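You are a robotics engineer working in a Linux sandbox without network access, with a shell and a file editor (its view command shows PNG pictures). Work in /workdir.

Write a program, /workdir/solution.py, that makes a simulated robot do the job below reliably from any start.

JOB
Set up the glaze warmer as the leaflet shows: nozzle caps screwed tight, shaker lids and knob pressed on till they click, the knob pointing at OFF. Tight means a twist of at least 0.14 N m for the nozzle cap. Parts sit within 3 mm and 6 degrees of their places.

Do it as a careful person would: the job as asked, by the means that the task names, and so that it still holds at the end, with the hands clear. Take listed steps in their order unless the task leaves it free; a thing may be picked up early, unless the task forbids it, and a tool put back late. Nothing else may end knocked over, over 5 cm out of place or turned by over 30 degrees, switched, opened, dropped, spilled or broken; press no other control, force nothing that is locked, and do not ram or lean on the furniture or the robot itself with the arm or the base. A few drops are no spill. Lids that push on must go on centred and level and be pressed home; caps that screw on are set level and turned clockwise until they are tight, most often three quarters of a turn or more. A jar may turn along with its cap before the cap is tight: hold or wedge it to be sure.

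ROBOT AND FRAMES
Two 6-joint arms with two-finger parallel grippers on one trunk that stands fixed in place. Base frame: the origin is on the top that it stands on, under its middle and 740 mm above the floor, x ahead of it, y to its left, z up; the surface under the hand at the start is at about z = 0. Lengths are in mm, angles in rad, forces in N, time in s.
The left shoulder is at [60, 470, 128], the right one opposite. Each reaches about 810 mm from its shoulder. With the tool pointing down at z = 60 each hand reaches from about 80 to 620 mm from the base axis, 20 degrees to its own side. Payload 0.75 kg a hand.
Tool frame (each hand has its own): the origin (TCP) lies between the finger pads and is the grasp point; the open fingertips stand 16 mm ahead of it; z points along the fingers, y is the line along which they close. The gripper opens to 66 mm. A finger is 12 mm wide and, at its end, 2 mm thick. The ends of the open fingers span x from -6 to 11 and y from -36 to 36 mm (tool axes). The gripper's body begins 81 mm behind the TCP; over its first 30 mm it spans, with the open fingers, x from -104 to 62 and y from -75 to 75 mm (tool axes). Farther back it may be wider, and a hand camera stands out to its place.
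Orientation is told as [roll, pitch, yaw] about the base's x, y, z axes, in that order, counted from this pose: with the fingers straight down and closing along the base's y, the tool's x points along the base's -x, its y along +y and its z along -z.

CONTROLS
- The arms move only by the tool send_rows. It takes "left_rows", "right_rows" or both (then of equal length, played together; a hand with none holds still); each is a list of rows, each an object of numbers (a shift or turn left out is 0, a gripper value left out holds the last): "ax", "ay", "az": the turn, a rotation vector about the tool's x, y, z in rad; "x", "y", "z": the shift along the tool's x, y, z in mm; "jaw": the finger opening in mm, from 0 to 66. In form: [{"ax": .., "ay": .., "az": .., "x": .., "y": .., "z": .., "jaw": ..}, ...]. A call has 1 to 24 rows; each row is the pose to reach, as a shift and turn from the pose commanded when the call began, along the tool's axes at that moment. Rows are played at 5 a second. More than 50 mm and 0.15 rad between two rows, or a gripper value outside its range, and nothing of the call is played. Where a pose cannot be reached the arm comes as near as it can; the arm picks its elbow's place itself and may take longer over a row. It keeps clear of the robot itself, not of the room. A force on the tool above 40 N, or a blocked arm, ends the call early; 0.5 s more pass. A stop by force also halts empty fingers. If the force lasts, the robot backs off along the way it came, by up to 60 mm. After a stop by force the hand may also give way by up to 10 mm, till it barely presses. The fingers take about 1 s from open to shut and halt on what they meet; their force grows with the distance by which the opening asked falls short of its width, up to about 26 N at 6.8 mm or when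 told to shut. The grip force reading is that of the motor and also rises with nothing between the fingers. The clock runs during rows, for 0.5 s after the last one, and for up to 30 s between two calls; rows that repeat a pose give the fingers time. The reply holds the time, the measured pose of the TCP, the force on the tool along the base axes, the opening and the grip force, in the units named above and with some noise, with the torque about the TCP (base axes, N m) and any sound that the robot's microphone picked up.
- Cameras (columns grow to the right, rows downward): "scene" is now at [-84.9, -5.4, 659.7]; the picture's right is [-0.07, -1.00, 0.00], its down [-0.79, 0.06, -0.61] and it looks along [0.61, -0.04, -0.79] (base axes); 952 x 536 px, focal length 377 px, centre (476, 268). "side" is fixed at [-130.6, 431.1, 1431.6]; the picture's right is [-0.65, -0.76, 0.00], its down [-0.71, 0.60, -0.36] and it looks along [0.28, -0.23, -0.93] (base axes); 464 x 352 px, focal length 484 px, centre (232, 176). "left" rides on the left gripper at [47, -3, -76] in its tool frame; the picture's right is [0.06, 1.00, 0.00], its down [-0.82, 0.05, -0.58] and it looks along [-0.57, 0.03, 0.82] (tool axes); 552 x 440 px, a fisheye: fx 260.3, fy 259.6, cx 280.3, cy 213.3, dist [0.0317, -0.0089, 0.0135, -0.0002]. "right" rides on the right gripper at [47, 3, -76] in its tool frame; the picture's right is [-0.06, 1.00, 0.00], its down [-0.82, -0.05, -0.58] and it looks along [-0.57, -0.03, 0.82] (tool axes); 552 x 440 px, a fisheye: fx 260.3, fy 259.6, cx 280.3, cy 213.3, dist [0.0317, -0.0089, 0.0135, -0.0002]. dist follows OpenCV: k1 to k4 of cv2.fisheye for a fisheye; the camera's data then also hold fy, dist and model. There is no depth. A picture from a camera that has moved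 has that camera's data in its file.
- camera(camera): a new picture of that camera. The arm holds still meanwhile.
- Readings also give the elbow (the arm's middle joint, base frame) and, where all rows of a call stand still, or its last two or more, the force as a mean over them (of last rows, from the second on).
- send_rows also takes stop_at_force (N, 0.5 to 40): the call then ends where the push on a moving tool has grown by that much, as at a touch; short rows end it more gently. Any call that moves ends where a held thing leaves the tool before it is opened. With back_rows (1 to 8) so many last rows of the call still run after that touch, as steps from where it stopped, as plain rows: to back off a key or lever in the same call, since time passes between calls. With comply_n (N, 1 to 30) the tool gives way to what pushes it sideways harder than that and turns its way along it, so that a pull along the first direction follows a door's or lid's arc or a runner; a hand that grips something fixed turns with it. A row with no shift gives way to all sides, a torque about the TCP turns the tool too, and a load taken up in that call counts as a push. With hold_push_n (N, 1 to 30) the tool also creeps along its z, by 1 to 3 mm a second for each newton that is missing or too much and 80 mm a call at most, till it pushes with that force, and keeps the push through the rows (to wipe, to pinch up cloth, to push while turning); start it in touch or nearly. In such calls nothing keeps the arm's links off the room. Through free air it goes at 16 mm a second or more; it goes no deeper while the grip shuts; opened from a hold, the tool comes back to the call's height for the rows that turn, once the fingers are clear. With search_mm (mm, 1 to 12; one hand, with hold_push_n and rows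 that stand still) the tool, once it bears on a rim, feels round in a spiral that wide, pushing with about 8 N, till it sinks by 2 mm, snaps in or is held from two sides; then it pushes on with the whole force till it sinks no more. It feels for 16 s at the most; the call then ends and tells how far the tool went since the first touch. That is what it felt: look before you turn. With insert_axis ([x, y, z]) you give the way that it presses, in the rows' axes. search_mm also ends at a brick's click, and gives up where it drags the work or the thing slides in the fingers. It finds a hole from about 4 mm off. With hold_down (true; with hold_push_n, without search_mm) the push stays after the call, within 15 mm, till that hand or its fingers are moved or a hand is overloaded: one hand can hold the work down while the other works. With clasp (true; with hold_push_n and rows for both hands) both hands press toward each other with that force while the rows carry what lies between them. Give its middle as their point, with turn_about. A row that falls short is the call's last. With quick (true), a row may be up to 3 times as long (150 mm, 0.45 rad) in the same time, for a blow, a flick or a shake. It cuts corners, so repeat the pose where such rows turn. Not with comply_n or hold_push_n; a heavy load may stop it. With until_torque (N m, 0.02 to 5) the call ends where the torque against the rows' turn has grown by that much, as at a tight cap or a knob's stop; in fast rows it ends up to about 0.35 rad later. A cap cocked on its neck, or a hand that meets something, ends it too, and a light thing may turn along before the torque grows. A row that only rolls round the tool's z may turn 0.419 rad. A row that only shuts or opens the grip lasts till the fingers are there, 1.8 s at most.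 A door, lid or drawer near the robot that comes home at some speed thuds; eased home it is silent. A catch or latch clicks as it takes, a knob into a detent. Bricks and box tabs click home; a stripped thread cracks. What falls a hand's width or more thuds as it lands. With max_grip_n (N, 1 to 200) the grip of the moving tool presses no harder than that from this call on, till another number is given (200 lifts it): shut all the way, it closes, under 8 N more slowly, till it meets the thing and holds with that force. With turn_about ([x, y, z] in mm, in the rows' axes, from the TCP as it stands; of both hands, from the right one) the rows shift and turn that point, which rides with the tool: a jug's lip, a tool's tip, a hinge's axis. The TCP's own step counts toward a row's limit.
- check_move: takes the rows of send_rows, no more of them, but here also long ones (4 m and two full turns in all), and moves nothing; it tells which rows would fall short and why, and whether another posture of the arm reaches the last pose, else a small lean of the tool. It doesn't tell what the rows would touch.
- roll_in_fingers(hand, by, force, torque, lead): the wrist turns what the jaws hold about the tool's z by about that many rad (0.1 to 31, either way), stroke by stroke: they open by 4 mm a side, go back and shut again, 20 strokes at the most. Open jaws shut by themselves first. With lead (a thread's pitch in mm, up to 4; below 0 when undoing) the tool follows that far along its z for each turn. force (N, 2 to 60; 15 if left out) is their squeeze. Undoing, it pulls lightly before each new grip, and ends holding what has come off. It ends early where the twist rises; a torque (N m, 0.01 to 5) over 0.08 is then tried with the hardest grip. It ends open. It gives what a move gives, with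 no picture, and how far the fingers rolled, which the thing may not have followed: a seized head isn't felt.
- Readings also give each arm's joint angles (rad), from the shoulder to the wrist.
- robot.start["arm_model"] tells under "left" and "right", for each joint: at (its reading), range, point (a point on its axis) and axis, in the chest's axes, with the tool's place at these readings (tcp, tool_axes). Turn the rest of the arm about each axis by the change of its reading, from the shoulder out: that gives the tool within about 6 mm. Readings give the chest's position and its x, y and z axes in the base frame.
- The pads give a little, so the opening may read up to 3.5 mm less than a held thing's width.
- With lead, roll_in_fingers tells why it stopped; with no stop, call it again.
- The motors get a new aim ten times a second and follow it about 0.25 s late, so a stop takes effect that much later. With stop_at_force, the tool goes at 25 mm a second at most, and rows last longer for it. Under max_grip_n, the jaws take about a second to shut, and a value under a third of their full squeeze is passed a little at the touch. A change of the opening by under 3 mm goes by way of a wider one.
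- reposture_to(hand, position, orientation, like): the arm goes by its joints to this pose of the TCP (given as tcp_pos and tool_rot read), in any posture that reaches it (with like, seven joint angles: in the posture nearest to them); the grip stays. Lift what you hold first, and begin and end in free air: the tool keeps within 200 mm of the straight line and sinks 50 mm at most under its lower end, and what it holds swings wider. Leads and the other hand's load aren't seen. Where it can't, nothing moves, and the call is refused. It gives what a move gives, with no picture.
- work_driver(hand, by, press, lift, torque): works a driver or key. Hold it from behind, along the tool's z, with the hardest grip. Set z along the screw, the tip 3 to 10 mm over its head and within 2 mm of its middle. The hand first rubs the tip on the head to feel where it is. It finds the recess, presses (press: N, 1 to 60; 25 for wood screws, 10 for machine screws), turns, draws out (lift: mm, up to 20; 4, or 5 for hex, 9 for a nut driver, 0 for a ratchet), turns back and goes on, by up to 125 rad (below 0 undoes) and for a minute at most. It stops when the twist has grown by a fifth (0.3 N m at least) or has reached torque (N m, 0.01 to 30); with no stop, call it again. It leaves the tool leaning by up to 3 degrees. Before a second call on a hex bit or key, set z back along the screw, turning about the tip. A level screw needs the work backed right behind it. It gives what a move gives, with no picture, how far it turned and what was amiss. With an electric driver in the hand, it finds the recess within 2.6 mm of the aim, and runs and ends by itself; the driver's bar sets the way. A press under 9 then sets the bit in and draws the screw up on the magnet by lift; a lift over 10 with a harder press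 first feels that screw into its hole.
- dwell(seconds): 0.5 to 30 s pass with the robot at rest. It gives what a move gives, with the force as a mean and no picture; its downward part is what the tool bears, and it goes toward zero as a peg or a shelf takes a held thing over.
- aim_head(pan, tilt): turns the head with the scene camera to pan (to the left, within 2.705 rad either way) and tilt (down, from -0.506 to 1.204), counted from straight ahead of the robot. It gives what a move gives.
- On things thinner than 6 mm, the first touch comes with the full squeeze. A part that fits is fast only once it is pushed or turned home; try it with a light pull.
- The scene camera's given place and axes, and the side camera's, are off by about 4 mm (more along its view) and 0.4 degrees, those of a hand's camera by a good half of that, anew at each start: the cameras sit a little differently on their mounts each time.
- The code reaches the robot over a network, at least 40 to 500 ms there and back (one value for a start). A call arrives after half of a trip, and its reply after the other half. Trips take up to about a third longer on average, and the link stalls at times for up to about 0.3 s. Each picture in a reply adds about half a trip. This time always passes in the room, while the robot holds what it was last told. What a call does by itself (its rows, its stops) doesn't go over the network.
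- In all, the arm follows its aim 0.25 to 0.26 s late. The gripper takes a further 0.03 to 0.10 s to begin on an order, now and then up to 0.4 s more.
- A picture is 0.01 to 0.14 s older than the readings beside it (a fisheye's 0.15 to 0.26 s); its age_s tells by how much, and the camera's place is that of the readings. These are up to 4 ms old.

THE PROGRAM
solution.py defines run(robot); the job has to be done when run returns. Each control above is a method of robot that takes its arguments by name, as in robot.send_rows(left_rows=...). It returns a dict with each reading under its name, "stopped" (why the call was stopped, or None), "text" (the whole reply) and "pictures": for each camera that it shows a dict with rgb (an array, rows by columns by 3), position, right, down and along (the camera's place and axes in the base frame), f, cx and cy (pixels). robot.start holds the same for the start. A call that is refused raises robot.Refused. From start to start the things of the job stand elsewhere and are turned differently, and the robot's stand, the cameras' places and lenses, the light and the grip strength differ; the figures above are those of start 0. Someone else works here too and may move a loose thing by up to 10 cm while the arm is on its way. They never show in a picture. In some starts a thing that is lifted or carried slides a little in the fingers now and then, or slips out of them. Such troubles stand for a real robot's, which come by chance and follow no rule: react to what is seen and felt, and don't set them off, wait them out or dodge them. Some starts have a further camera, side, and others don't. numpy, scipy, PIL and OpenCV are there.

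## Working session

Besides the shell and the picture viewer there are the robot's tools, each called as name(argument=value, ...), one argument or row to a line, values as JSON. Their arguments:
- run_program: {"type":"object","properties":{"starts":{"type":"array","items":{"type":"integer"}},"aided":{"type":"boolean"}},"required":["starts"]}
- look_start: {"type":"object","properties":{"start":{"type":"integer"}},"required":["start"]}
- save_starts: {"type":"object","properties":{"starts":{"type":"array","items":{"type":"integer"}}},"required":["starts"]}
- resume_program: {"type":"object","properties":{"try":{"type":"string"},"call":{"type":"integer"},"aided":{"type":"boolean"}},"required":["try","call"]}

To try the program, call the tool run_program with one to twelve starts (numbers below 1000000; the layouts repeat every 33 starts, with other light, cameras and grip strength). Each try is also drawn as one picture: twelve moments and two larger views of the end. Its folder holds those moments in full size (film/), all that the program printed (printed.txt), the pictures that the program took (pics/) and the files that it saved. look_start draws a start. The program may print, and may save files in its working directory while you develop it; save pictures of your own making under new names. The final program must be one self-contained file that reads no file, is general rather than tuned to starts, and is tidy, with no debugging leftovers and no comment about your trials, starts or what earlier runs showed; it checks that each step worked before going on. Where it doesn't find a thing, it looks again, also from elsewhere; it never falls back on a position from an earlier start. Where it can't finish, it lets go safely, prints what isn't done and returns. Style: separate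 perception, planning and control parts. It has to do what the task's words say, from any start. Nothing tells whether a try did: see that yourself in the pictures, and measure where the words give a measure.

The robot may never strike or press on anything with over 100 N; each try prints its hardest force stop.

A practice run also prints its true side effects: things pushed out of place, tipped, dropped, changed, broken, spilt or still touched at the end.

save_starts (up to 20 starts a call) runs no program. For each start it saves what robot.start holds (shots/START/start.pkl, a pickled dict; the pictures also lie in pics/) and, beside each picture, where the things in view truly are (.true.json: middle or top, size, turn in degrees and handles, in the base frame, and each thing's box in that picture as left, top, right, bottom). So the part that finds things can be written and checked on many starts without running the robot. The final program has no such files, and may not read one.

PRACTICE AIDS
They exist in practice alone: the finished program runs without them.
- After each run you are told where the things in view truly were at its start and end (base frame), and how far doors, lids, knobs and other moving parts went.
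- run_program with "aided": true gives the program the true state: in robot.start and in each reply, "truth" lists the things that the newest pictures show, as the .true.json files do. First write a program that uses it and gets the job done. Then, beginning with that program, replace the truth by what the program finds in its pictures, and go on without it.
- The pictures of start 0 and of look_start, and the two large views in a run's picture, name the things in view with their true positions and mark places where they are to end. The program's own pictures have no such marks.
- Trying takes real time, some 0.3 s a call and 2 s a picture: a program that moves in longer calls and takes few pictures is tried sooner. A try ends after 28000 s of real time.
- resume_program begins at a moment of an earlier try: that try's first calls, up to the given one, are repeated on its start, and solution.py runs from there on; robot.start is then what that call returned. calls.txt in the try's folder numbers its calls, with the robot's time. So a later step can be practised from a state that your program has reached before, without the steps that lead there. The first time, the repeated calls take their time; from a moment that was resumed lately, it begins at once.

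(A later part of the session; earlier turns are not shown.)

```bash
cd /workdir; cat src/a_geometry.py src/b_colours.py src/b_models.py
```

```text
"""Sets up the glaze warmer as its leaflet shows.

Lengths are in mm, angles in rad.  A pose is a 4 x 4 matrix.  A twist is a turn (rotation vector)
about a pose's own origin followed by a shift, both along the axes of the outer frame.

The file has five parts: geometry, models of the things, perception, planning and control, and
the job that ties them together.
"""
import contextlib
import functools
import itertools
from dataclasses import dataclass, field, replace

import cv2
import numpy as np
from scipy.linalg import block_diag
from scipy.optimize import least_squares
from scipy.spatial import ConvexHull
from scipy.spatial.distance import cdist
from scipy.spatial.transform import Rotation

# ======================================================================================
# Geometry
# ======================================================================================

X, Y, Z = np.eye(3)
DEG = np.pi / 180


def turn(vector):
    """The rotation matrix of a rotation vector, or a stack of them."""
    vector = np.asarray(vector, float)
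    return cv2.Rodrigues(vector)[0] if vector.ndim == 1 else Rotation.from_rotvec(vector).as_matrix()


def turn_vector(matrix):
    """The rotation vector of a rotation matrix."""
    sine = np.array([matrix[2, 1] - matrix[1, 2], matrix[0, 2] - matrix[2, 0], matrix[1, 0] - matrix[0, 1]]) / 2
    if np.trace(matrix) > 2.9999:
        return sine
    return cv2.Rodrigues(np.ascontiguousarray(matrix))[0].ravel()


def about(axis, angles):
    """Rotation matrices about a coordinate axis (0, 1 or 2)."""
    u, v = (axis + 1) % 3, (axis + 2) % 3
    result = np.zeros(np.shape(angles) + (3, 3))
    result[..., axis, axis] = 1
    result[..., u, u] = result[..., v, v] = np.cos(angles)
    result[..., v, u] = np.sin(angles)
    result[..., u, v] = -result[..., v, u]
    return result


def pose(rotation=np.eye(3), position=(0, 0, 0)):
    result = np.zeros(np.broadcast_shapes(np.shape(rotation)[:-2], np.shape(position)[:-1]) + (4, 4))
    result[..., :3, :3], result[..., :3, 3], result[..., 3, 3] = rotation, position, 1
    return result


def inverse(frame):
    return pose(frame[:3, :3].T, -frame[:3, :3].T @ frame[:3, 3])


def carry(frame, points):
    """Points given in a frame (or in each of a stack of frames), expressed in the outer frame."""
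    turned = np.asarray(points) @ np.swapaxes(frame[..., :3, :3], -1, -2)
    return turned + (frame[..., :3, 3] if np.ndim(points) == 1 else frame[..., None, :3, 3])


def shifted(frame, shift):
    return pose(frame[..., :3, :3], frame[..., :3, 3] + shift)


def turned_about(frame, vector, point):
    rotation = turn(vector)
    return pose(rotation, point - rotation @ point) @ frame


def twisted(frame, twist):
    return pose(turn(twist[..., :3]) @ frame[..., :3, :3], frame[..., :3, 3] + twist[..., 3:])


def twist_between(start, end):
    return np.r_[turn_vector(end[:3, :3] @ start[:3, :3].T), end[:3, 3] - start[:3, 3]]


def length(vectors):
    return np.sqrt(np.einsum("...i,...i->...", vectors, vectors))


def unit(vectors):
    vectors = np.asarray(vectors, float)
    return vectors / np.maximum(length(vectors), 1e-12)[..., None]


def cross(a, b):
    return np.stack([a[..., 1] * b[..., 2] - a[..., 2] * b[..., 1],
                     a[..., 2] * b[..., 0] - a[..., 0] * b[..., 2],
                     a[..., 0] * b[..., 1] - a[..., 1] * b[..., 0]], axis=-1)


def swing(start, end):
    """The shortest rotation vector that takes one direction to another."""
    axis = cross(start, end)
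    return unit(axis) * np.arctan2(length(axis), start @ end)


def wrapped(angle, period=2 * np.pi):
    return (angle + period / 2) % period - period / 2


def tilt_of(frame):
    return float(np.arccos(np.clip(frame[2, 2], -1, 1)))


def heading(vector):
    return float(np.arctan2(vector[1], vector[0]))


def lever(arm):
    """Maps a twist about one point to the same motion as a twist about the point `arm` further on."""
    result = np.eye(6)
    result[3:, :3] = cross(np.eye(3), np.asarray(arm, float)).T
    return result


def spread(turns, shifts):
    """The covariance of a twist with these standard deviations."""
    return np.diag(np.r_[np.broadcast_to(turns, 3), np.broadcast_to(shifts, 3)] ** 2.0)


def lattice(*axes):
    return np.stack(np.meshgrid(*axes, indexing="ij"), axis=-1).reshape(-1, len(axes)).astype(float)


class Solid:
    """A surface of flat convex faces, with sample points along its edges."""

    def __init__(self, faces, materials, pitch=3.0):
        faces = np.asarray(faces, float)
        normals = cross(faces[:, 2] - faces[:, 0], faces[:, 3] - faces[:, 1])
        real = length(normals) > 1e-6
        self.faces, self.normals = faces[real], unit(normals[real])
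        self.materials = np.broadcast_to(materials, len(faces))[real]
        self.corners = np.unique(self.faces.reshape(-1, 3).round(3), axis=0)
        self.centre = (self.corners.min(0) + self.corners.max(0)) / 2
        self.radius = length(self.corners - self.centre).max()
        self._sample_edges(pitch)

    def _sample_edges(self, pitch):
        neighbours = {}
        for index, face in enumerate((self.faces.round(3) + 0.0).tolist()):
            for a, b in zip(face, face[1:] + face[:1]):
                if a != b:
                    neighbours.setdefault(tuple(sorted((tuple(a), tuple(b)))), []).append(index)
        rows = []
        for (a, b), pair in neighbours.items():
            first, second = self.normals[pair[0]], self.normals[pair[-1]]
            drawn = len(pair) == 1 or first @ second < 0.6 or self.materials[pair[0]] != self.materials[pair[-1]]
            if drawn or first @ second < 0.9999:
                span = np.subtract(b, a)
                count = int(np.ceil(length(span) / pitch))
                rows += [[*(a + span * (k + 0.5) / count), *(span / count), *first, *second, drawn]
                         for k in range(count)]
        rows = np.array(rows)
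        self.points, self.spans = rows[:, 0:3], rows[:, 3:6]
        self.sides, self.drawn = rows[:, 6:12].reshape(-1, 2, 3), rows[:, 12] > 0

    def outline(self, eye):
        """Middles and spans of the edge pieces that show as lines from `eye`, hidden or not."""
        facing = np.einsum("nij,nj->ni", self.sides, eye - self.points) > 0
        shown = (facing[:, 0] != facing[:, 1]) | (facing[:, 0] & self.drawn)
        return self.points[shown], self.spans[shown]

    def cast(self, eye, rays, depth, material):
        """Lowers `depth` and sets `material` for the unit rays from `eye` that meet this solid first."""
        middle = self.centre - eye
        reach = middle @ middle - self.radius ** 2
        near = np.flatnonzero(rays @ middle > np.sqrt(reach)) if reach > 0 else np.arange(len(rays))
        if not len(near):
            return
        height = np.einsum("ij,ij->i", self.faces[:, 0] - eye, self.normals)
        front = np.flatnonzero(height < -1e-6)
        faces = self.faces[front] - eye
        walls = unit(cross(faces, np.roll(faces, -1, axis=1))).astype(np.float32)
        bundle = rays[near].astype(np.float32)
        inside = bundle @ walls[:, 0].T <= 1e-6
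        for side in (1, 2, 3):
            inside &= bundle @ walls[:, side].T <= 1e-6
        ray, face = np.divmod(np.flatnonzero(inside), max(len(front), 1))
        ray, face = near[ray], front[face]
        distance = height[face] / np.minimum(np.einsum("ij,ij->i", rays[ray], self.normals[face]), -1e-9)
        order = np.argsort(-distance)
        order = order[distance[order] < depth[ray[order]]]
        depth[ray[order]] = distance[order]
        material[ray[order]] = self.materials[face[order]]


def lathe(profile, at=(0, 0, 0), steps=7, pitch=3.0):
    """A solid round the z axis.  A profile row is (radius, z, material of the band that follows),
    and may add the half lengths of straight sides along x and y, which make a rounded rectangle."""
    angles = (np.arange(4)[:, None] + np.linspace(0, 1, steps + 1)).ravel() * np.pi / 2
    circle = np.c_[np.cos(angles), np.sin(angles)]
    quadrant = np.repeat([[1, 1], [-1, 1], [-1, -1], [1, -1]], steps + 1, axis=0)
    rings = np.array([np.c_[row[0] * circle + quadrant * (row[3:] or (0, 0)), np.full(len(angles), row[1])]
                      for row in profile]) + at
    ahead = np.roll(rings, -1, axis=1)
    faces = np.stack([rings[:-1], ahead[:-1], ahead[1:], rings[1:]], axis=2)
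    return Solid(faces.reshape(-1, 4, 3), np.repeat([row[2] for row in profile[:-1]], len(angles)), pitch)


def arc(radius, z, size, first, last, *rest):
    """Profile rows for a lathe round the point (radius, z), from one angle to another in degrees."""
    return [(radius + size * np.cos(angle * DEG), z + size * np.sin(angle * DEG), *rest)
            for angle in range(first, last + 1, 45)]


def blocks(boxes, material, pitch=3.0):
    """A solid made by adding (1) and cutting (0) boxes in turn: (fill, x0, x1, y0, y1, z0, z1)."""
    boxes = np.array(boxes, float).round(3)
    cuts = [np.unique(boxes[:, 1 + 2 * axis:3 + 2 * axis]) for axis in range(3)]
    full = np.zeros([len(c) + 1 for c in cuts], int)
    for box in boxes:
        full[tuple(slice(*(np.searchsorted(c, box[1 + 2 * k:3 + 2 * k]) + 1)) for k, c in enumerate(cuts))] = box[0]
    faces = []
    for axis in range(3):
        u, v = (axis + 1) % 3, (axis + 2) % 3
        change = np.diff(full, axis=axis)
        for cell in np.argwhere(change):
            face = np.full((4, 3), cuts[axis][cell[axis]])
            face[:, u] = cuts[u][cell[u] - np.array([1, 0, 0, 1])]
            face[:, v] = cuts[v][cell[v] - np.array([1, 1, 0, 0])]
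            faces.append(face if change[tuple(cell)] < 0 else face[::-1])
    return Solid(faces, material, pitch)


def hull(points, material, pitch=3.0):
    """The convex solid round some points."""
    shell = ConvexHull(points)
    faces = shell.points[shell.simplices[:, [0, 1, 2, 2]]]
    inward = np.einsum("ij,ij->i", cross(faces[:, 1] - faces[:, 0], faces[:, 2] - faces[:, 0]),
                       shell.equations[:, :3]) < 0
    faces[inward] = faces[inward, ::-1]
    return Solid(faces, material, pitch)


def patch(x0, x1, y0, y1, z, material, pitch=3.0):
    """A painted rectangle that faces up."""
    return Solid([[(x0, y0, z), (x1, y0, z), (x1, y1, z), (x0, y1, z)]], material, pitch)


def farthest_apart(points, count):
    chosen, distance = [0], np.inf
    for _ in range(min(count, len(points)) - 1):
        distance = np.minimum(distance, length(points - points[chosen[-1]]))
        chosen.append(distance.argmax())
    return points[chosen]


def footprint_distance(points, box):
    """Signed distance in x and y of points from a rounded box (x0, x1, y0, y1, z0, z1, corner radius)."""
    x = abs(points[..., 0] - (box[0] + box[1]) / 2) - ((box[1] - box[0]) / 2 - box[6])
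    y = abs(points[..., 1] - (box[2] + box[3]) / 2) - ((box[3] - box[2]) / 2 - box[6])
    return np.sqrt(np.maximum(x, 0) ** 2 + np.maximum(y, 0) ** 2) + np.minimum(np.maximum(x, y), 0) - box[6]


def box_distance(points, box):
    """Signed distance of points from a rounded box."""
    side = footprint_distance(points, box)
    level = abs(points[..., 2] - (box[4] + box[5]) / 2) - (box[5] - box[4]) / 2
    return np.sqrt(np.maximum(side, 0) ** 2 + np.maximum(level, 0) ** 2) + np.minimum(np.maximum(side, level), 0)


@dataclass(eq=False)
class Body:
    """Solids at a pose that is known up to the covariance `doubt` of a twist."""
    solids: list
    pose: np.ndarray
    doubt: np.ndarray = field(default_factory=lambda: spread(1e-4, 1e-2))

    def outline(self, eye):
        local = carry(inverse(self.pose), eye)
        points, spans = zip(*(solid.outline(local) for solid in self.solids))
        return carry(self.pose, np.vstack(points)), np.vstack(spans) @ self.pose[:3, :3].T


def cast(bodies, eye, rays):
    """How far unit rays from `eye` get, and which material they meet (-1 for none)."""
    depth, material = np.full(len(rays), np.inf), np.full(len(rays), -1)
    for body in bodies:
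        local_eye, local_rays = carry(inverse(body.pose), eye), rays @ body.pose[:3, :3]
        for solid in body.solids:
            solid.cast(local_eye, local_rays, depth, material)
    return depth, material



# ======================================================================================
# Models: colours, parts, warmer and robot
# ======================================================================================

TABLE, WOOD, CREAM, WHITE, STEEL, BLACK, BROWN, PINK, GREEN, RED, YELLOW, BLUE, PAN, UNKNOWN = range(14)
GROUND_TONES = np.array([(5.05, -0.125, 0.13), (4.92, 0.22, 0.345)])

# Each material is a mix of tones: material, share, three means and three deviations (see tones_of).
COLOURS = [
    (TABLE, 0.87, 5.10, -0.118, 0.124, 0.12, 0.014, 0.014),
    (TABLE, 0.13, 4.79, -0.126, 0.143, 0.17, 0.020, 0.017),
    (WOOD, 0.52, 5.00, 0.205, 0.334, 0.15, 0.017, 0.032),
    (WOOD, 0.35, 4.87, 0.234, 0.371, 0.15, 0.019, 0.027),
    (WOOD, 0.13, 4.59, 0.237, 0.349, 0.21, 0.020, 0.031),
    (CREAM, 0.45, 5.29, 0.035, 0.108, 0.19, 0.015, 0.025),
    (CREAM, 0.38, 4.93, 0.054, 0.164, 0.21, 0.016, 0.026),
    (CREAM, 0.17, 4.78, 0.116, 0.226, 0.16, 0.021, 0.021),
    (WHITE, 0.45, 5.38, 0.019, 0.057, 0.12, 0.016, 0.021),
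    (WHITE, 0.38, 5.13, 0.034, 0.092, 0.16, 0.018, 0.021),
    (WHITE, 0.17, 4.84, 0.069, 0.154, 0.17, 0.043, 0.032),
    (STEEL, 0.48, 5.00, 0.010, 0.048, 0.19, 0.012, 0.021),
    (STEEL, 0.26, 5.44, 0.004, 0.007, 0.15, 0.013, 0.021),
    (STEEL, 0.12, 4.89, 0.036, 0.086, 0.18, 0.021, 0.023),
    (STEEL, 0.09, 4.61, 0.215, 0.328, 0.17, 0.025, 0.042),
    (STEEL, 0.05, 4.77, 0.120, 0.174, 0.17, 0.030, 0.040),
    (STEEL, 0.10, 4.80, -0.030, 0.090, 0.22, 0.030, 0.030),
    (BLACK, 0.54, 4.03, -0.008, 0.006, 0.21, 0.017, 0.028),
    (BLACK, 0.40, 4.63, 0.004, 0.002, 0.37, 0.014, 0.018),
    (BLACK, 0.07, 3.90, 0.080, 0.129, 0.38, 0.036, 0.064),
    (BROWN, 0.53, 3.86, 0.379, 0.448, 0.19, 0.034, 0.032),
    (BROWN, 0.26, 4.09, 0.182, 0.201, 0.22, 0.087, 0.053),
    (BROWN, 0.21, 4.18, 0.300, 0.412, 0.25, 0.025, 0.037),
    (PINK, 0.46, 4.89, 0.540, -0.096, 0.14, 0.070, 0.027),
    (PINK, 0.28, 4.77, 0.345, 0.039, 0.24, 0.110, 0.053),
    (PINK, 0.26, 4.67, 0.592, 0.004, 0.15, 0.039, 0.052),
    (GREEN, 0.46, 4.62, -0.264, 0.438, 0.17, 0.049, 0.096),
    (GREEN, 0.37, 4.53, -0.388, 0.685, 0.16, 0.027, 0.084),
    (GREEN, 0.16, 4.45, -0.216, 0.785, 0.14, 0.084, 0.083),
    (RED, 0.39, 4.24, 0.736, 0.139, 0.18, 0.142, 0.029),
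    (RED, 0.33, 4.17, 0.656, 0.351, 0.17, 0.093, 0.035),
    (RED, 0.28, 4.67, 0.677, 0.072, 0.16, 0.086, 0.019),
    (YELLOW, 0.51, 4.80, 0.167, 0.797, 0.18, 0.024, 0.129),
    (YELLOW, 0.49, 4.39, 0.228, 0.858, 0.17, 0.038, 0.138),
    (BLUE, 0.36, 4.56, -0.331, -0.248, 0.33, 0.039, 0.025),
    (BLUE, 0.35, 4.54, -0.442, -0.300, 0.22, 0.043, 0.023),
    (BLUE, 0.28, 4.33, -0.223, -0.146, 0.26, 0.062, 0.058),
    (PAN, 0.45, 4.49, 0.023, 0.056, 0.24, 0.023, 0.025),
    (PAN, 0.23, 4.60, -0.006, 0.118, 0.15, 0.068, 0.030),
    (PAN, 0.13, 4.41, 0.212, 0.313, 0.19, 0.020, 0.035),
    (PAN, 0.12, 4.47, 0.136, 0.206, 0.17, 0.031, 0.036),
    (PAN, 0.08, 5.20, 0.009, 0.010, 0.36, 0.013, 0.026),
]

DOWN = np.diag([-1.0, 1.0, -1.0])
PINCH = np.array([3.7, 0.0, 11.0])
TOWARD_CAMERA = unit([43, 0, -87])
FULL_GAP, EMPTY_GAP = 66.0, 1.5
FISHEYE_CIRCLE = 280
GRIPPER_ROW = 405
EDGE_SLOPE = 0.05


@dataclass(eq=False)
class Grip:
    """A way to hold a part: the tool's pose in the part's frame, the width held, a penalty, and the breadth
    of the flat `face` under each pad.  Fingers that come at such a face askew need `spare` width."""
    pose: np.ndarray
    width: float
    cost: float = 0.0
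    face: float = 0.0
    spare: float = 0.0


def grips(point, width, headings, tilts, cost=0.0):
    """Grips that pinch a part at `point`, from above and leaning to either side (degrees)."""
    rotations = [turn(Z * angle * DEG) @ turn(Y * tilt * DEG) @ DOWN
                 for angle in headings for tilt in sorted({*tilts, *np.negative(tilts)})]
    return [Grip(pose(rotation, point - rotation @ PINCH), width, cost) for rotation in rotations]


def side_on(choices, penalty, blind=20 * DEG):
    """The grips, with a penalty on those in which the hand's camera sees the part end-on."""
    return [replace(grip, cost=grip.cost + penalty * (grip.pose[2, :3] @ TOWARD_CAMERA > np.cos(blind))) for grip in choices]


@dataclass(eq=False)
class Kind:
    """A sort of thing.  Its frame has the origin under its middle and z up as it is mounted."""
    name: str
    solids: list
    colour: int
    bounds: list                    # rounded boxes that enclose it: x0, x1, y0, y1, z0, z1, corner radius
    folds: int = 1                  # how many turns about z leave it as it is; ROUND for all
    rests: tuple = ((0, 0),)        # how it can lie on a level top: tilt and spin in degrees
    grips: list = field(default_factory=list)
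    squat: bool = False             # whether it falls back onto its foot when let go at a slant

    def __post_init__(self):
        self.bounds = np.array(self.bounds, float)
        self.rests = [turn(Y * tilt * DEG) @ turn(Z * spin * DEG) for tilt, spin in self.rests]
        self.spins = np.array([pose(turn(Z * 2 * np.pi * k / self.folds)) for k in range(self.folds)])
        corners = np.vstack([solid.corners for solid in self.solids])
        self.centre = (corners.min(0) + corners.max(0)) / 2
        self.radius = length(corners - self.centre).max()
        self.shell = corners[ConvexHull(corners).vertices]
        edges = np.vstack([solid.points for solid in self.solids])
        self.outside = np.r_[farthest_apart(self.shell, 32), farthest_apart(edges, 72)]


def nearest_spin(kind, place, like):
    """Among the poses that leave a thing just as `place` does, the one nearest to `like`."""
    relative = place[:3, :3].T @ like[:3, :3]
    spin = np.arctan2(relative[1, 0] - relative[0, 1], relative[0, 0] + relative[1, 1])
    return place @ pose(about(2, spin if kind.folds == ROUND else spin - wrapped(spin, 2 * np.pi / kind.folds)))


ROUND = 24
LEANS = (0, 15, 30, 45, 60, 75, 90, 110, 130)

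INSERT = Kind(
    "water insert",
    [lathe([(0, 0, PAN), (4, 0, PAN, 107.5, 34), *arc(3, 59.6, 1, 0, 180, PAN, 107.5, 34), (0, 4, PAN, 107.5, 34),
            (0, 4, PAN)], steps=2, pitch=4.1),
     *[lathe([(1.5, 59.6, PAN, 15.9, 0), *arc(0, 84.5, 1.5, 0, 90, PAN, 15.9, 0)], (0, y, 0), 2) for y in (-36.2, 36.2)]],
    PAN, [(-111.5, 111.5, -38, 38, 0, 52, 0), (-111.5, 111.5, 35.5, 38, 0, 61, 0), (-111.5, 111.5, -38, -35.5, 0, 61, 0),
          (-111.5, -109, -38, 38, 0, 61, 0), (109, 111.5, -38, 38, 0, 61, 0), (-17.5, 17.5, 34.5, 38, 0, 86, 0),
          (-17.5, 17.5, -38, -34.5, 0, 86, 0)], folds=2,
    grips=grips((0, 36.2, 72), 4, (0, 180), (0, 12, 24)))

WELLS = (-74.8, -15, 44.9)
PLATE = Kind(
    "well plate",
    [blocks([(1, -107.4, 107.4, -33.2, 33.2, 0, 3.8), (0, 85.7, 91.7, -3, 3, 0, 3.8)]
            + [(0, x - 21.7, x + 21.7, -21.7, 21.7, 0, 3.8) for x in WELLS]
            + [(1, x - 2.5, x + 2.5, -17.5, 17.5, 0, 22) for x in (-45, 15)], BLACK, 4.1)],
    BLACK, [(-108, 108, -34, 34, 0, 4, 0), (-48, -42, -18, 18, 0, 22, 0), (12, 18, -18, 18, 0, 22, 0)],
    grips=grips((15, 0, 14), 5, (90, 270), (0, 12, 24)) + grips((-45, 0, 14), 5, (90, 270), (0, 12, 24), 2))


def bottle(name, colour):
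    profile = [(0, 0, colour), (9.6, 0, colour, 11.4, 11.4), (9.6, 83.5, WHITE, 11.4, 11.4), (9.6, 92, WHITE, 11.4, 11.4),
               (11, 99, WHITE, 8.2, 8.2), (15, 103, WHITE), (15.8, 106, WHITE), (11.9, 106, WHITE),
               *arc(10.6, 116.7, 1.3, 0, 180, WHITE), (9.3, 114.6, colour), (0, 114.6, colour)]
    choices = side_on(grips((0, 0, 84), 42, (0,), LEANS[:3]) + grips((0, 0, 68), 42, (0,), LEANS[2:]), 2)
    for height, tilts, cost in ((42, LEANS[4:], 0), (25, LEANS[4:], 4), (11, LEANS[6:], 8)):
        choices += grips((0, 0, height), 42, (0,), tilts, cost)
    return Kind(f"{name} bottle", [lathe(profile, steps=5)], colour,
                [(-21, 21, -21, 21, 0, 102, 9), (-13, 13, -13, 13, 0, 118, 13)], folds=4, rests=((0, 0), (90, 0)),
                grips=[replace(grip, face=18) for grip in choices])


def shaker(name, colour):
    profile = [(0, 0, colour), (19.95, 0, colour), (19.95, 44.5, WHITE), (19.95, 51.7, WHITE), (17.9, 51.7, WHITE),
               *arc(16.9, 59, 1, 0, 180, WHITE), (15.9, 54, colour), (0, 54, colour)]
    end_to_end = [Grip(turned_about(grip.pose, np.pi / 2 * X, 30 * Z), grip.width, 16, face=36)
                  for grip in grips(30 * Z, 60, (0, 180), (0,))]
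    return Kind(f"{name} shaker", [lathe(profile)], colour, [(-20, 20, -20, 20, 0, 60, 20)], folds=ROUND,
                rests=((0, 0), (90, 0)), grips=side_on(grips((0, 0, 36), 40, (0,), LEANS), 2) + end_to_end)


BOTTLES = [bottle("chocolate", BROWN), bottle("strawberry", PINK), bottle("pandan", GREEN)]
SHAKERS = [shaker("red", RED), shaker("yellow", YELLOW), shaker("blue", BLUE)]

CAP_GRIP = (0, 0, 10), 32.6
CAP = Kind(
    "nozzle cap",
    [lathe([(r, z, WHITE) for r, z in
            ((0, 14), (13.5, 14), (13.5, 0), (16.2, 0), (15.9, 15.8), (6, 16.1), (2, 42), (0, 42))])],
    WHITE, [(-16.5, 16.5, -16.5, 16.5, 0, 17, 16.5), (-5, 5, -5, 5, 0, 42, 5)], folds=ROUND,
    rests=((0, 0), (90, 0), (117, 0)), grips=grips(*CAP_GRIP, (0,), LEANS + (7,)), squat=True)

LID = Kind(
    "shaker lid",
    [lathe([(r, z, STEEL) for r, z in ((0, 0), (21.5, 0), (21.5, 13.1), (16.5, 16), (0, 16))], steps=8)],
    STEEL, [(-21.5, 21.5, -21.5, 21.5, 0, 16, 21.5)], folds=ROUND,
    grips=grips((0, 0, 8), 43, (0,), LEANS[:4]), squat=True)
# The lid's top has one hole in the middle and two rings of holes round it.
LID_TOP, HOLE_PITCH = 16.0, 6.0

THERMOMETER = Kind(
    "thermometer",
    [lathe([(r, z, STEEL) for r, z in
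            ((0, 0), (1.2, 0), (2.4, 12), (2.4, 42), (7, 42), (7, 66.5), (16.2, 66.5), (16.2, 77), (0, 77))], steps=6)],
    STEEL, [(-16.5, 16.5, -16.5, 16.5, 66, 77, 16.5), (-7, 7, -7, 7, 42, 66, 7), (-3, 3, -3, 3, 0, 42, 3)],
    folds=ROUND, rests=((77.3, 0),), grips=side_on(grips((0, 0, 71.5), 33, (0,), LEANS + (38,)), 6, 35 * DEG)
    + grips((0, 0, 52), 14, (0,), LEANS[3:], 12) + grips((0, 0, 34), 5, (0,), LEANS[4:], 18))

KNOB = Kind(
    "heat knob",
    [lathe([(0, 0, BLACK), (16, 0, BLACK), (16, 5.2, BLACK), (0, 5.2, BLACK)]),
     hull([(x, y, z) for x, y in ((-15.2, -6), (-15.2, 6), (9.2, -6), (9.2, 6), (18.4, 0)) for z in (5.2, 21)], BLACK),
     patch(1.5, 16, -1.7, 1.7, 21.2, WHITE)],
    BLACK, [(-16, 16, -16, 16, 0, 6, 16), (-15, 19, -6.5, 6.5, 0, 21, 3)], rests=((0, 0), (121, 90), (121, -90)),
    grips=grips((0, 0, 15), 12.4, (0, 180), LEANS[:6])
    + grips((0.5, 0, 6), 33.5, (55, 72, 90, 108, 125, -55, -72, -90, -108, -125), LEANS[4:] + (150,), 2),
    squat=True)

PRESSED = (LID, KNOB)

BOARD_TOP, DECK_TOP, WARMER_TOP = 12.0, 44.0, 92.0
RINGS = [(-53.2, y, DECK_TOP) for y in (98.2, 38.2, -21.8)]
SHAFT = (-44.1, -92, DECK_TOP)

WARMER = Kind(
    "warmer",
    [blocks([(1, -89.6, 89.6, -134, 134, BOARD_TOP, DECK_TOP), (1, -5.2, 89.6, -134, 134, BOARD_TOP, WARMER_TOP - 0.3),
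             (0, 3.2, 81, -113.4, 113.4, 34, WARMER_TOP - 0.3)], CREAM, 4),
     *[lathe([(24.6, 0, kind.colour), (24.6, 11, kind.colour), (20.7, 11, kind.colour), (20.7, 0, kind.colour)], place)
       for place, kind in zip(RINGS, SHAKERS)],
     *[Solid([[(-5.4, y + 15, 80.3), (-5.4, y - 15, 80.3), (-5.4, y - 15, 87.5), (-5.4, y + 15, 87.5)]], kind.colour)
       for y, kind in zip((75, 15, -45), BOTTLES)],
     patch(-85.9, -9.5, -126.5, -57, DECK_TOP + 0.3, BLACK),
     lathe([(7.9, 0, STEEL), (7.9, 1.6, STEEL), (2.4, 1.6, STEEL), (2.4, 12.2, STEEL), (0, 12.2, STEEL)], SHAFT, 4),
     lathe([(10, 0, WOOD, 144.7, 409.6), (10, BOARD_TOP, WOOD, 144.7, 409.6), (0, BOARD_TOP, WOOD)], (50, 0, 0), 3, 7.3),
     lathe([(12, BOARD_TOP, WOOD), (12, 58, WOOD), (3.5, 58, BLACK), (0, 58, BLACK)], (170, -330, 0), 5)],
    CREAM, [(-105, 205, -420, 420, 0, BOARD_TOP, 10), (20, 70, 190, 380, 0, 20, 0), (-90, 90, -135, 135, 0, DECK_TOP, 0),
            (-6, 90, -135, 135, 0, WARMER_TOP, 0), (158, 182, -342, -318, 0, 58, 12), (-47, -41, -95, -89, 0, 56, 3),
            *[(x - 24.5, x + 24.5, y - 24.5, y + 24.5, 0, z + 11, 24.5) for x, y, z in RINGS]])
GROUND_BOXES = 4

LEAFLET = Kind(
    "leaflet", [hull([(x, y, z) for y in (-211, 211) for x, z in ((0, 0), (0, 304), (2, 0), (2, 304))], UNKNOWN, 6.1)],
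    UNKNOWN, [(0, 160, -212, 212, 0, 305, 0)])
LEAFLET_POSE = pose(turn(Y * 0.5), (219, 0, 0))

# The table top, the wall to the left of the warmer and the wall behind it, in the warmer's frame.
TABLE_TOP = patch(-700, 420, -1200, 625, 0, TABLE, 500)
ROOM_BOUNDS = np.array([(-2e3, 2e3, -2e3, 2e3, -500, 0, 0), (-2e3, 2e3, 617, 2e3, 0, 2e3, 0), (415, 2e3, -2e3, 2e3, 0, 2e3, 0)])

# The finger on the tool's +y side, with y counted from its pad, as two convex pieces.
FINGER = [np.array([(8.6, 0, 16.5), (-1.2, 0, 16.5), (8.6, 2.2, 16.5), (-1.2, 2.2, 16.5),
                    (-27.5, 7.3, -55), (-21, 23, -55), (19, 23.3, -34), (19, 5, -34)]),
          np.array([(x, y, z) for y in (6, 25.5) for x, z in ((20, -36), (28, -47), (29, -55), (21, -82), (-17, -82), (-17, -55))])]
FINGER_SOLIDS = [hull(points, BLACK, 6) for points in FINGER]
# Pieces of a finger's silhouette in its hand's camera, each with the finger on its right.
FINGER_LINES = np.array([[(14.7, 14.8, -13.4), (9.4, 3.9, 12.6)], [(6.2, 0, 16.6), (1.2, 0, 16.6)],
                         [(-3.3, 0.6, 10.8), (-25, 6.6, -48.2)]])
# Boxes round the rest of the gripper in the tool's frame: rail, camera, bracket and motor.
GRIPPER_BOXES = [(-32, 32, -75, 75, -125, -81), (33, 62, -17, 17, -110, -66), (-104, -30, -30, 30, -150, -88),
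                 (-40, 40, -42, 42, -215, -120)]
# Upright cylinders round the arms' feet and the head's mast: x, y, radius and height.
ROBOT_POSTS = [(60, 470, 110, 22), (60, -470, 110, 22), (60, 470, 75, 160), (60, -470, 75, 160),
               (-80, 470, 95, 75), (-80, -470, 95, 75), (0, 0, 52, 45), (-10, 0, 28, 140), (-40, 0, 30, 280)]
MAST = (-45, 0, 45, 720)
# Balls (x, y, z and radius, each also mirrored in y) by which the robot keeps a gripper off its own arm's
# foot: on a finger, with y counted from its pad, on the gripper's body, and round the waist's axis.
FINGER_BALLS = np.array([(3, 1, 1, 9), (-21, 20, -36, 3), (19, 19, -43, 6), (1, 2, -31, 17)])
BODY_BALLS = np.array([(-2, 51, -88, 27), (-49, 14, -101, 20), (50, 0, -80, 12)])
FOOT_BALLS = np.array([(-12, 60, 64, 54), (63, 29, 61, 51), (48, 46, 59, 53), (-33, 46, 56, 64)])


class Chain:
    """The kinematics of one arm: waist, shoulder, elbow, forearm roll, wrist pitch and wrist roll."""
    UPPER, CRANK, FORE, HAND = 305.85, 0.19595, 300.0, 199.74
    LOW = np.array([-2.9, -1.7, 0.45, -2.6, 0.25, -2.94])
    HIGH = np.array([2.9, 1.2, 2.9, 2.6, 2.16, 2.94])

    def __init__(self, shoulder):
        self.shoulder = np.asarray(shoulder, float)
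        self.sense = -np.sign(self.shoulder[1])

    def links(self, joints):
        """The tool's pose, the joints' axes, and a point on each axis."""
        waist, shoulder, elbow, roll, pitch, wrist = np.moveaxis(joints, -1, 0)
        base = about(2, self.sense * waist)
        forearm = base @ about(1, shoulder + elbow) @ about(2, self.sense * roll)
        tool = forearm @ about(1, pitch) @ about(2, self.sense * wrist)
        middle = self.shoulder + self.UPPER * (base @ about(1, shoulder + self.CRANK))[..., 2]
        end = middle + self.FORE * forearm[..., 2]
        axes = [self.sense * base[..., 2], base[..., 1], base[..., 1],
                self.sense * forearm[..., 2], forearm[..., 1], self.sense * tool[..., 2]]
        start = np.broadcast_to(self.shoulder, end.shape)
        return pose(tool, end + self.HAND * tool[..., 2]), np.stack(axes, -2), np.stack([start, start, middle, end, end, end], -2)

    def forward(self, joints):
        return self.links(joints)[0]

    def jacobian(self, joints, point=None):
        """The twist about `point` (or the tool's origin) per radian of each joint."""
        tool, axes, places = self.links(joints)
        return np.c_[axes, cross(axes, (tool[:3, 3] if point is None else point) - places)].T

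    def solve(self, tools):
        """Joint angles for tool poses.  Out of reach, the elbow's angle falls below its range."""
        reach = tools[..., :3, 3] - self.HAND * tools[..., :3, 2] - self.shoulder
        span = length(reach)
        waist = np.arctan2(reach[..., 1], reach[..., 0])
        bend = np.arccos(np.clip((span ** 2 - self.UPPER ** 2 - self.FORE ** 2) / (2 * self.UPPER * self.FORE), -1, 1))
        lean = np.arccos(reach[..., 2] / span) - np.arctan2(self.FORE * np.sin(bend), self.UPPER + self.FORE * np.cos(bend))
        rest = np.swapaxes(about(2, waist) @ about(1, lean + bend), -1, -2) @ tools[..., :3, :3]
        beyond = np.maximum(span - self.UPPER - self.FORE, 0) / 100
        return np.stack([self.sense * waist, lean - self.CRANK, bend + self.CRANK - beyond,
                         self.sense * np.arctan2(rest[..., 1, 2], rest[..., 0, 2]),
                         np.arccos(np.clip(rest[..., 2, 2], -1, 1)),
                         self.sense * np.arctan2(rest[..., 2, 1], -rest[..., 2, 0])], axis=-1)

    def slack(self, joints):
        """How far the joints are from their nearest limit; negative beyond it."""
        return np.minimum(joints - self.LOW, self.HIGH - joints).min(-1)
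```

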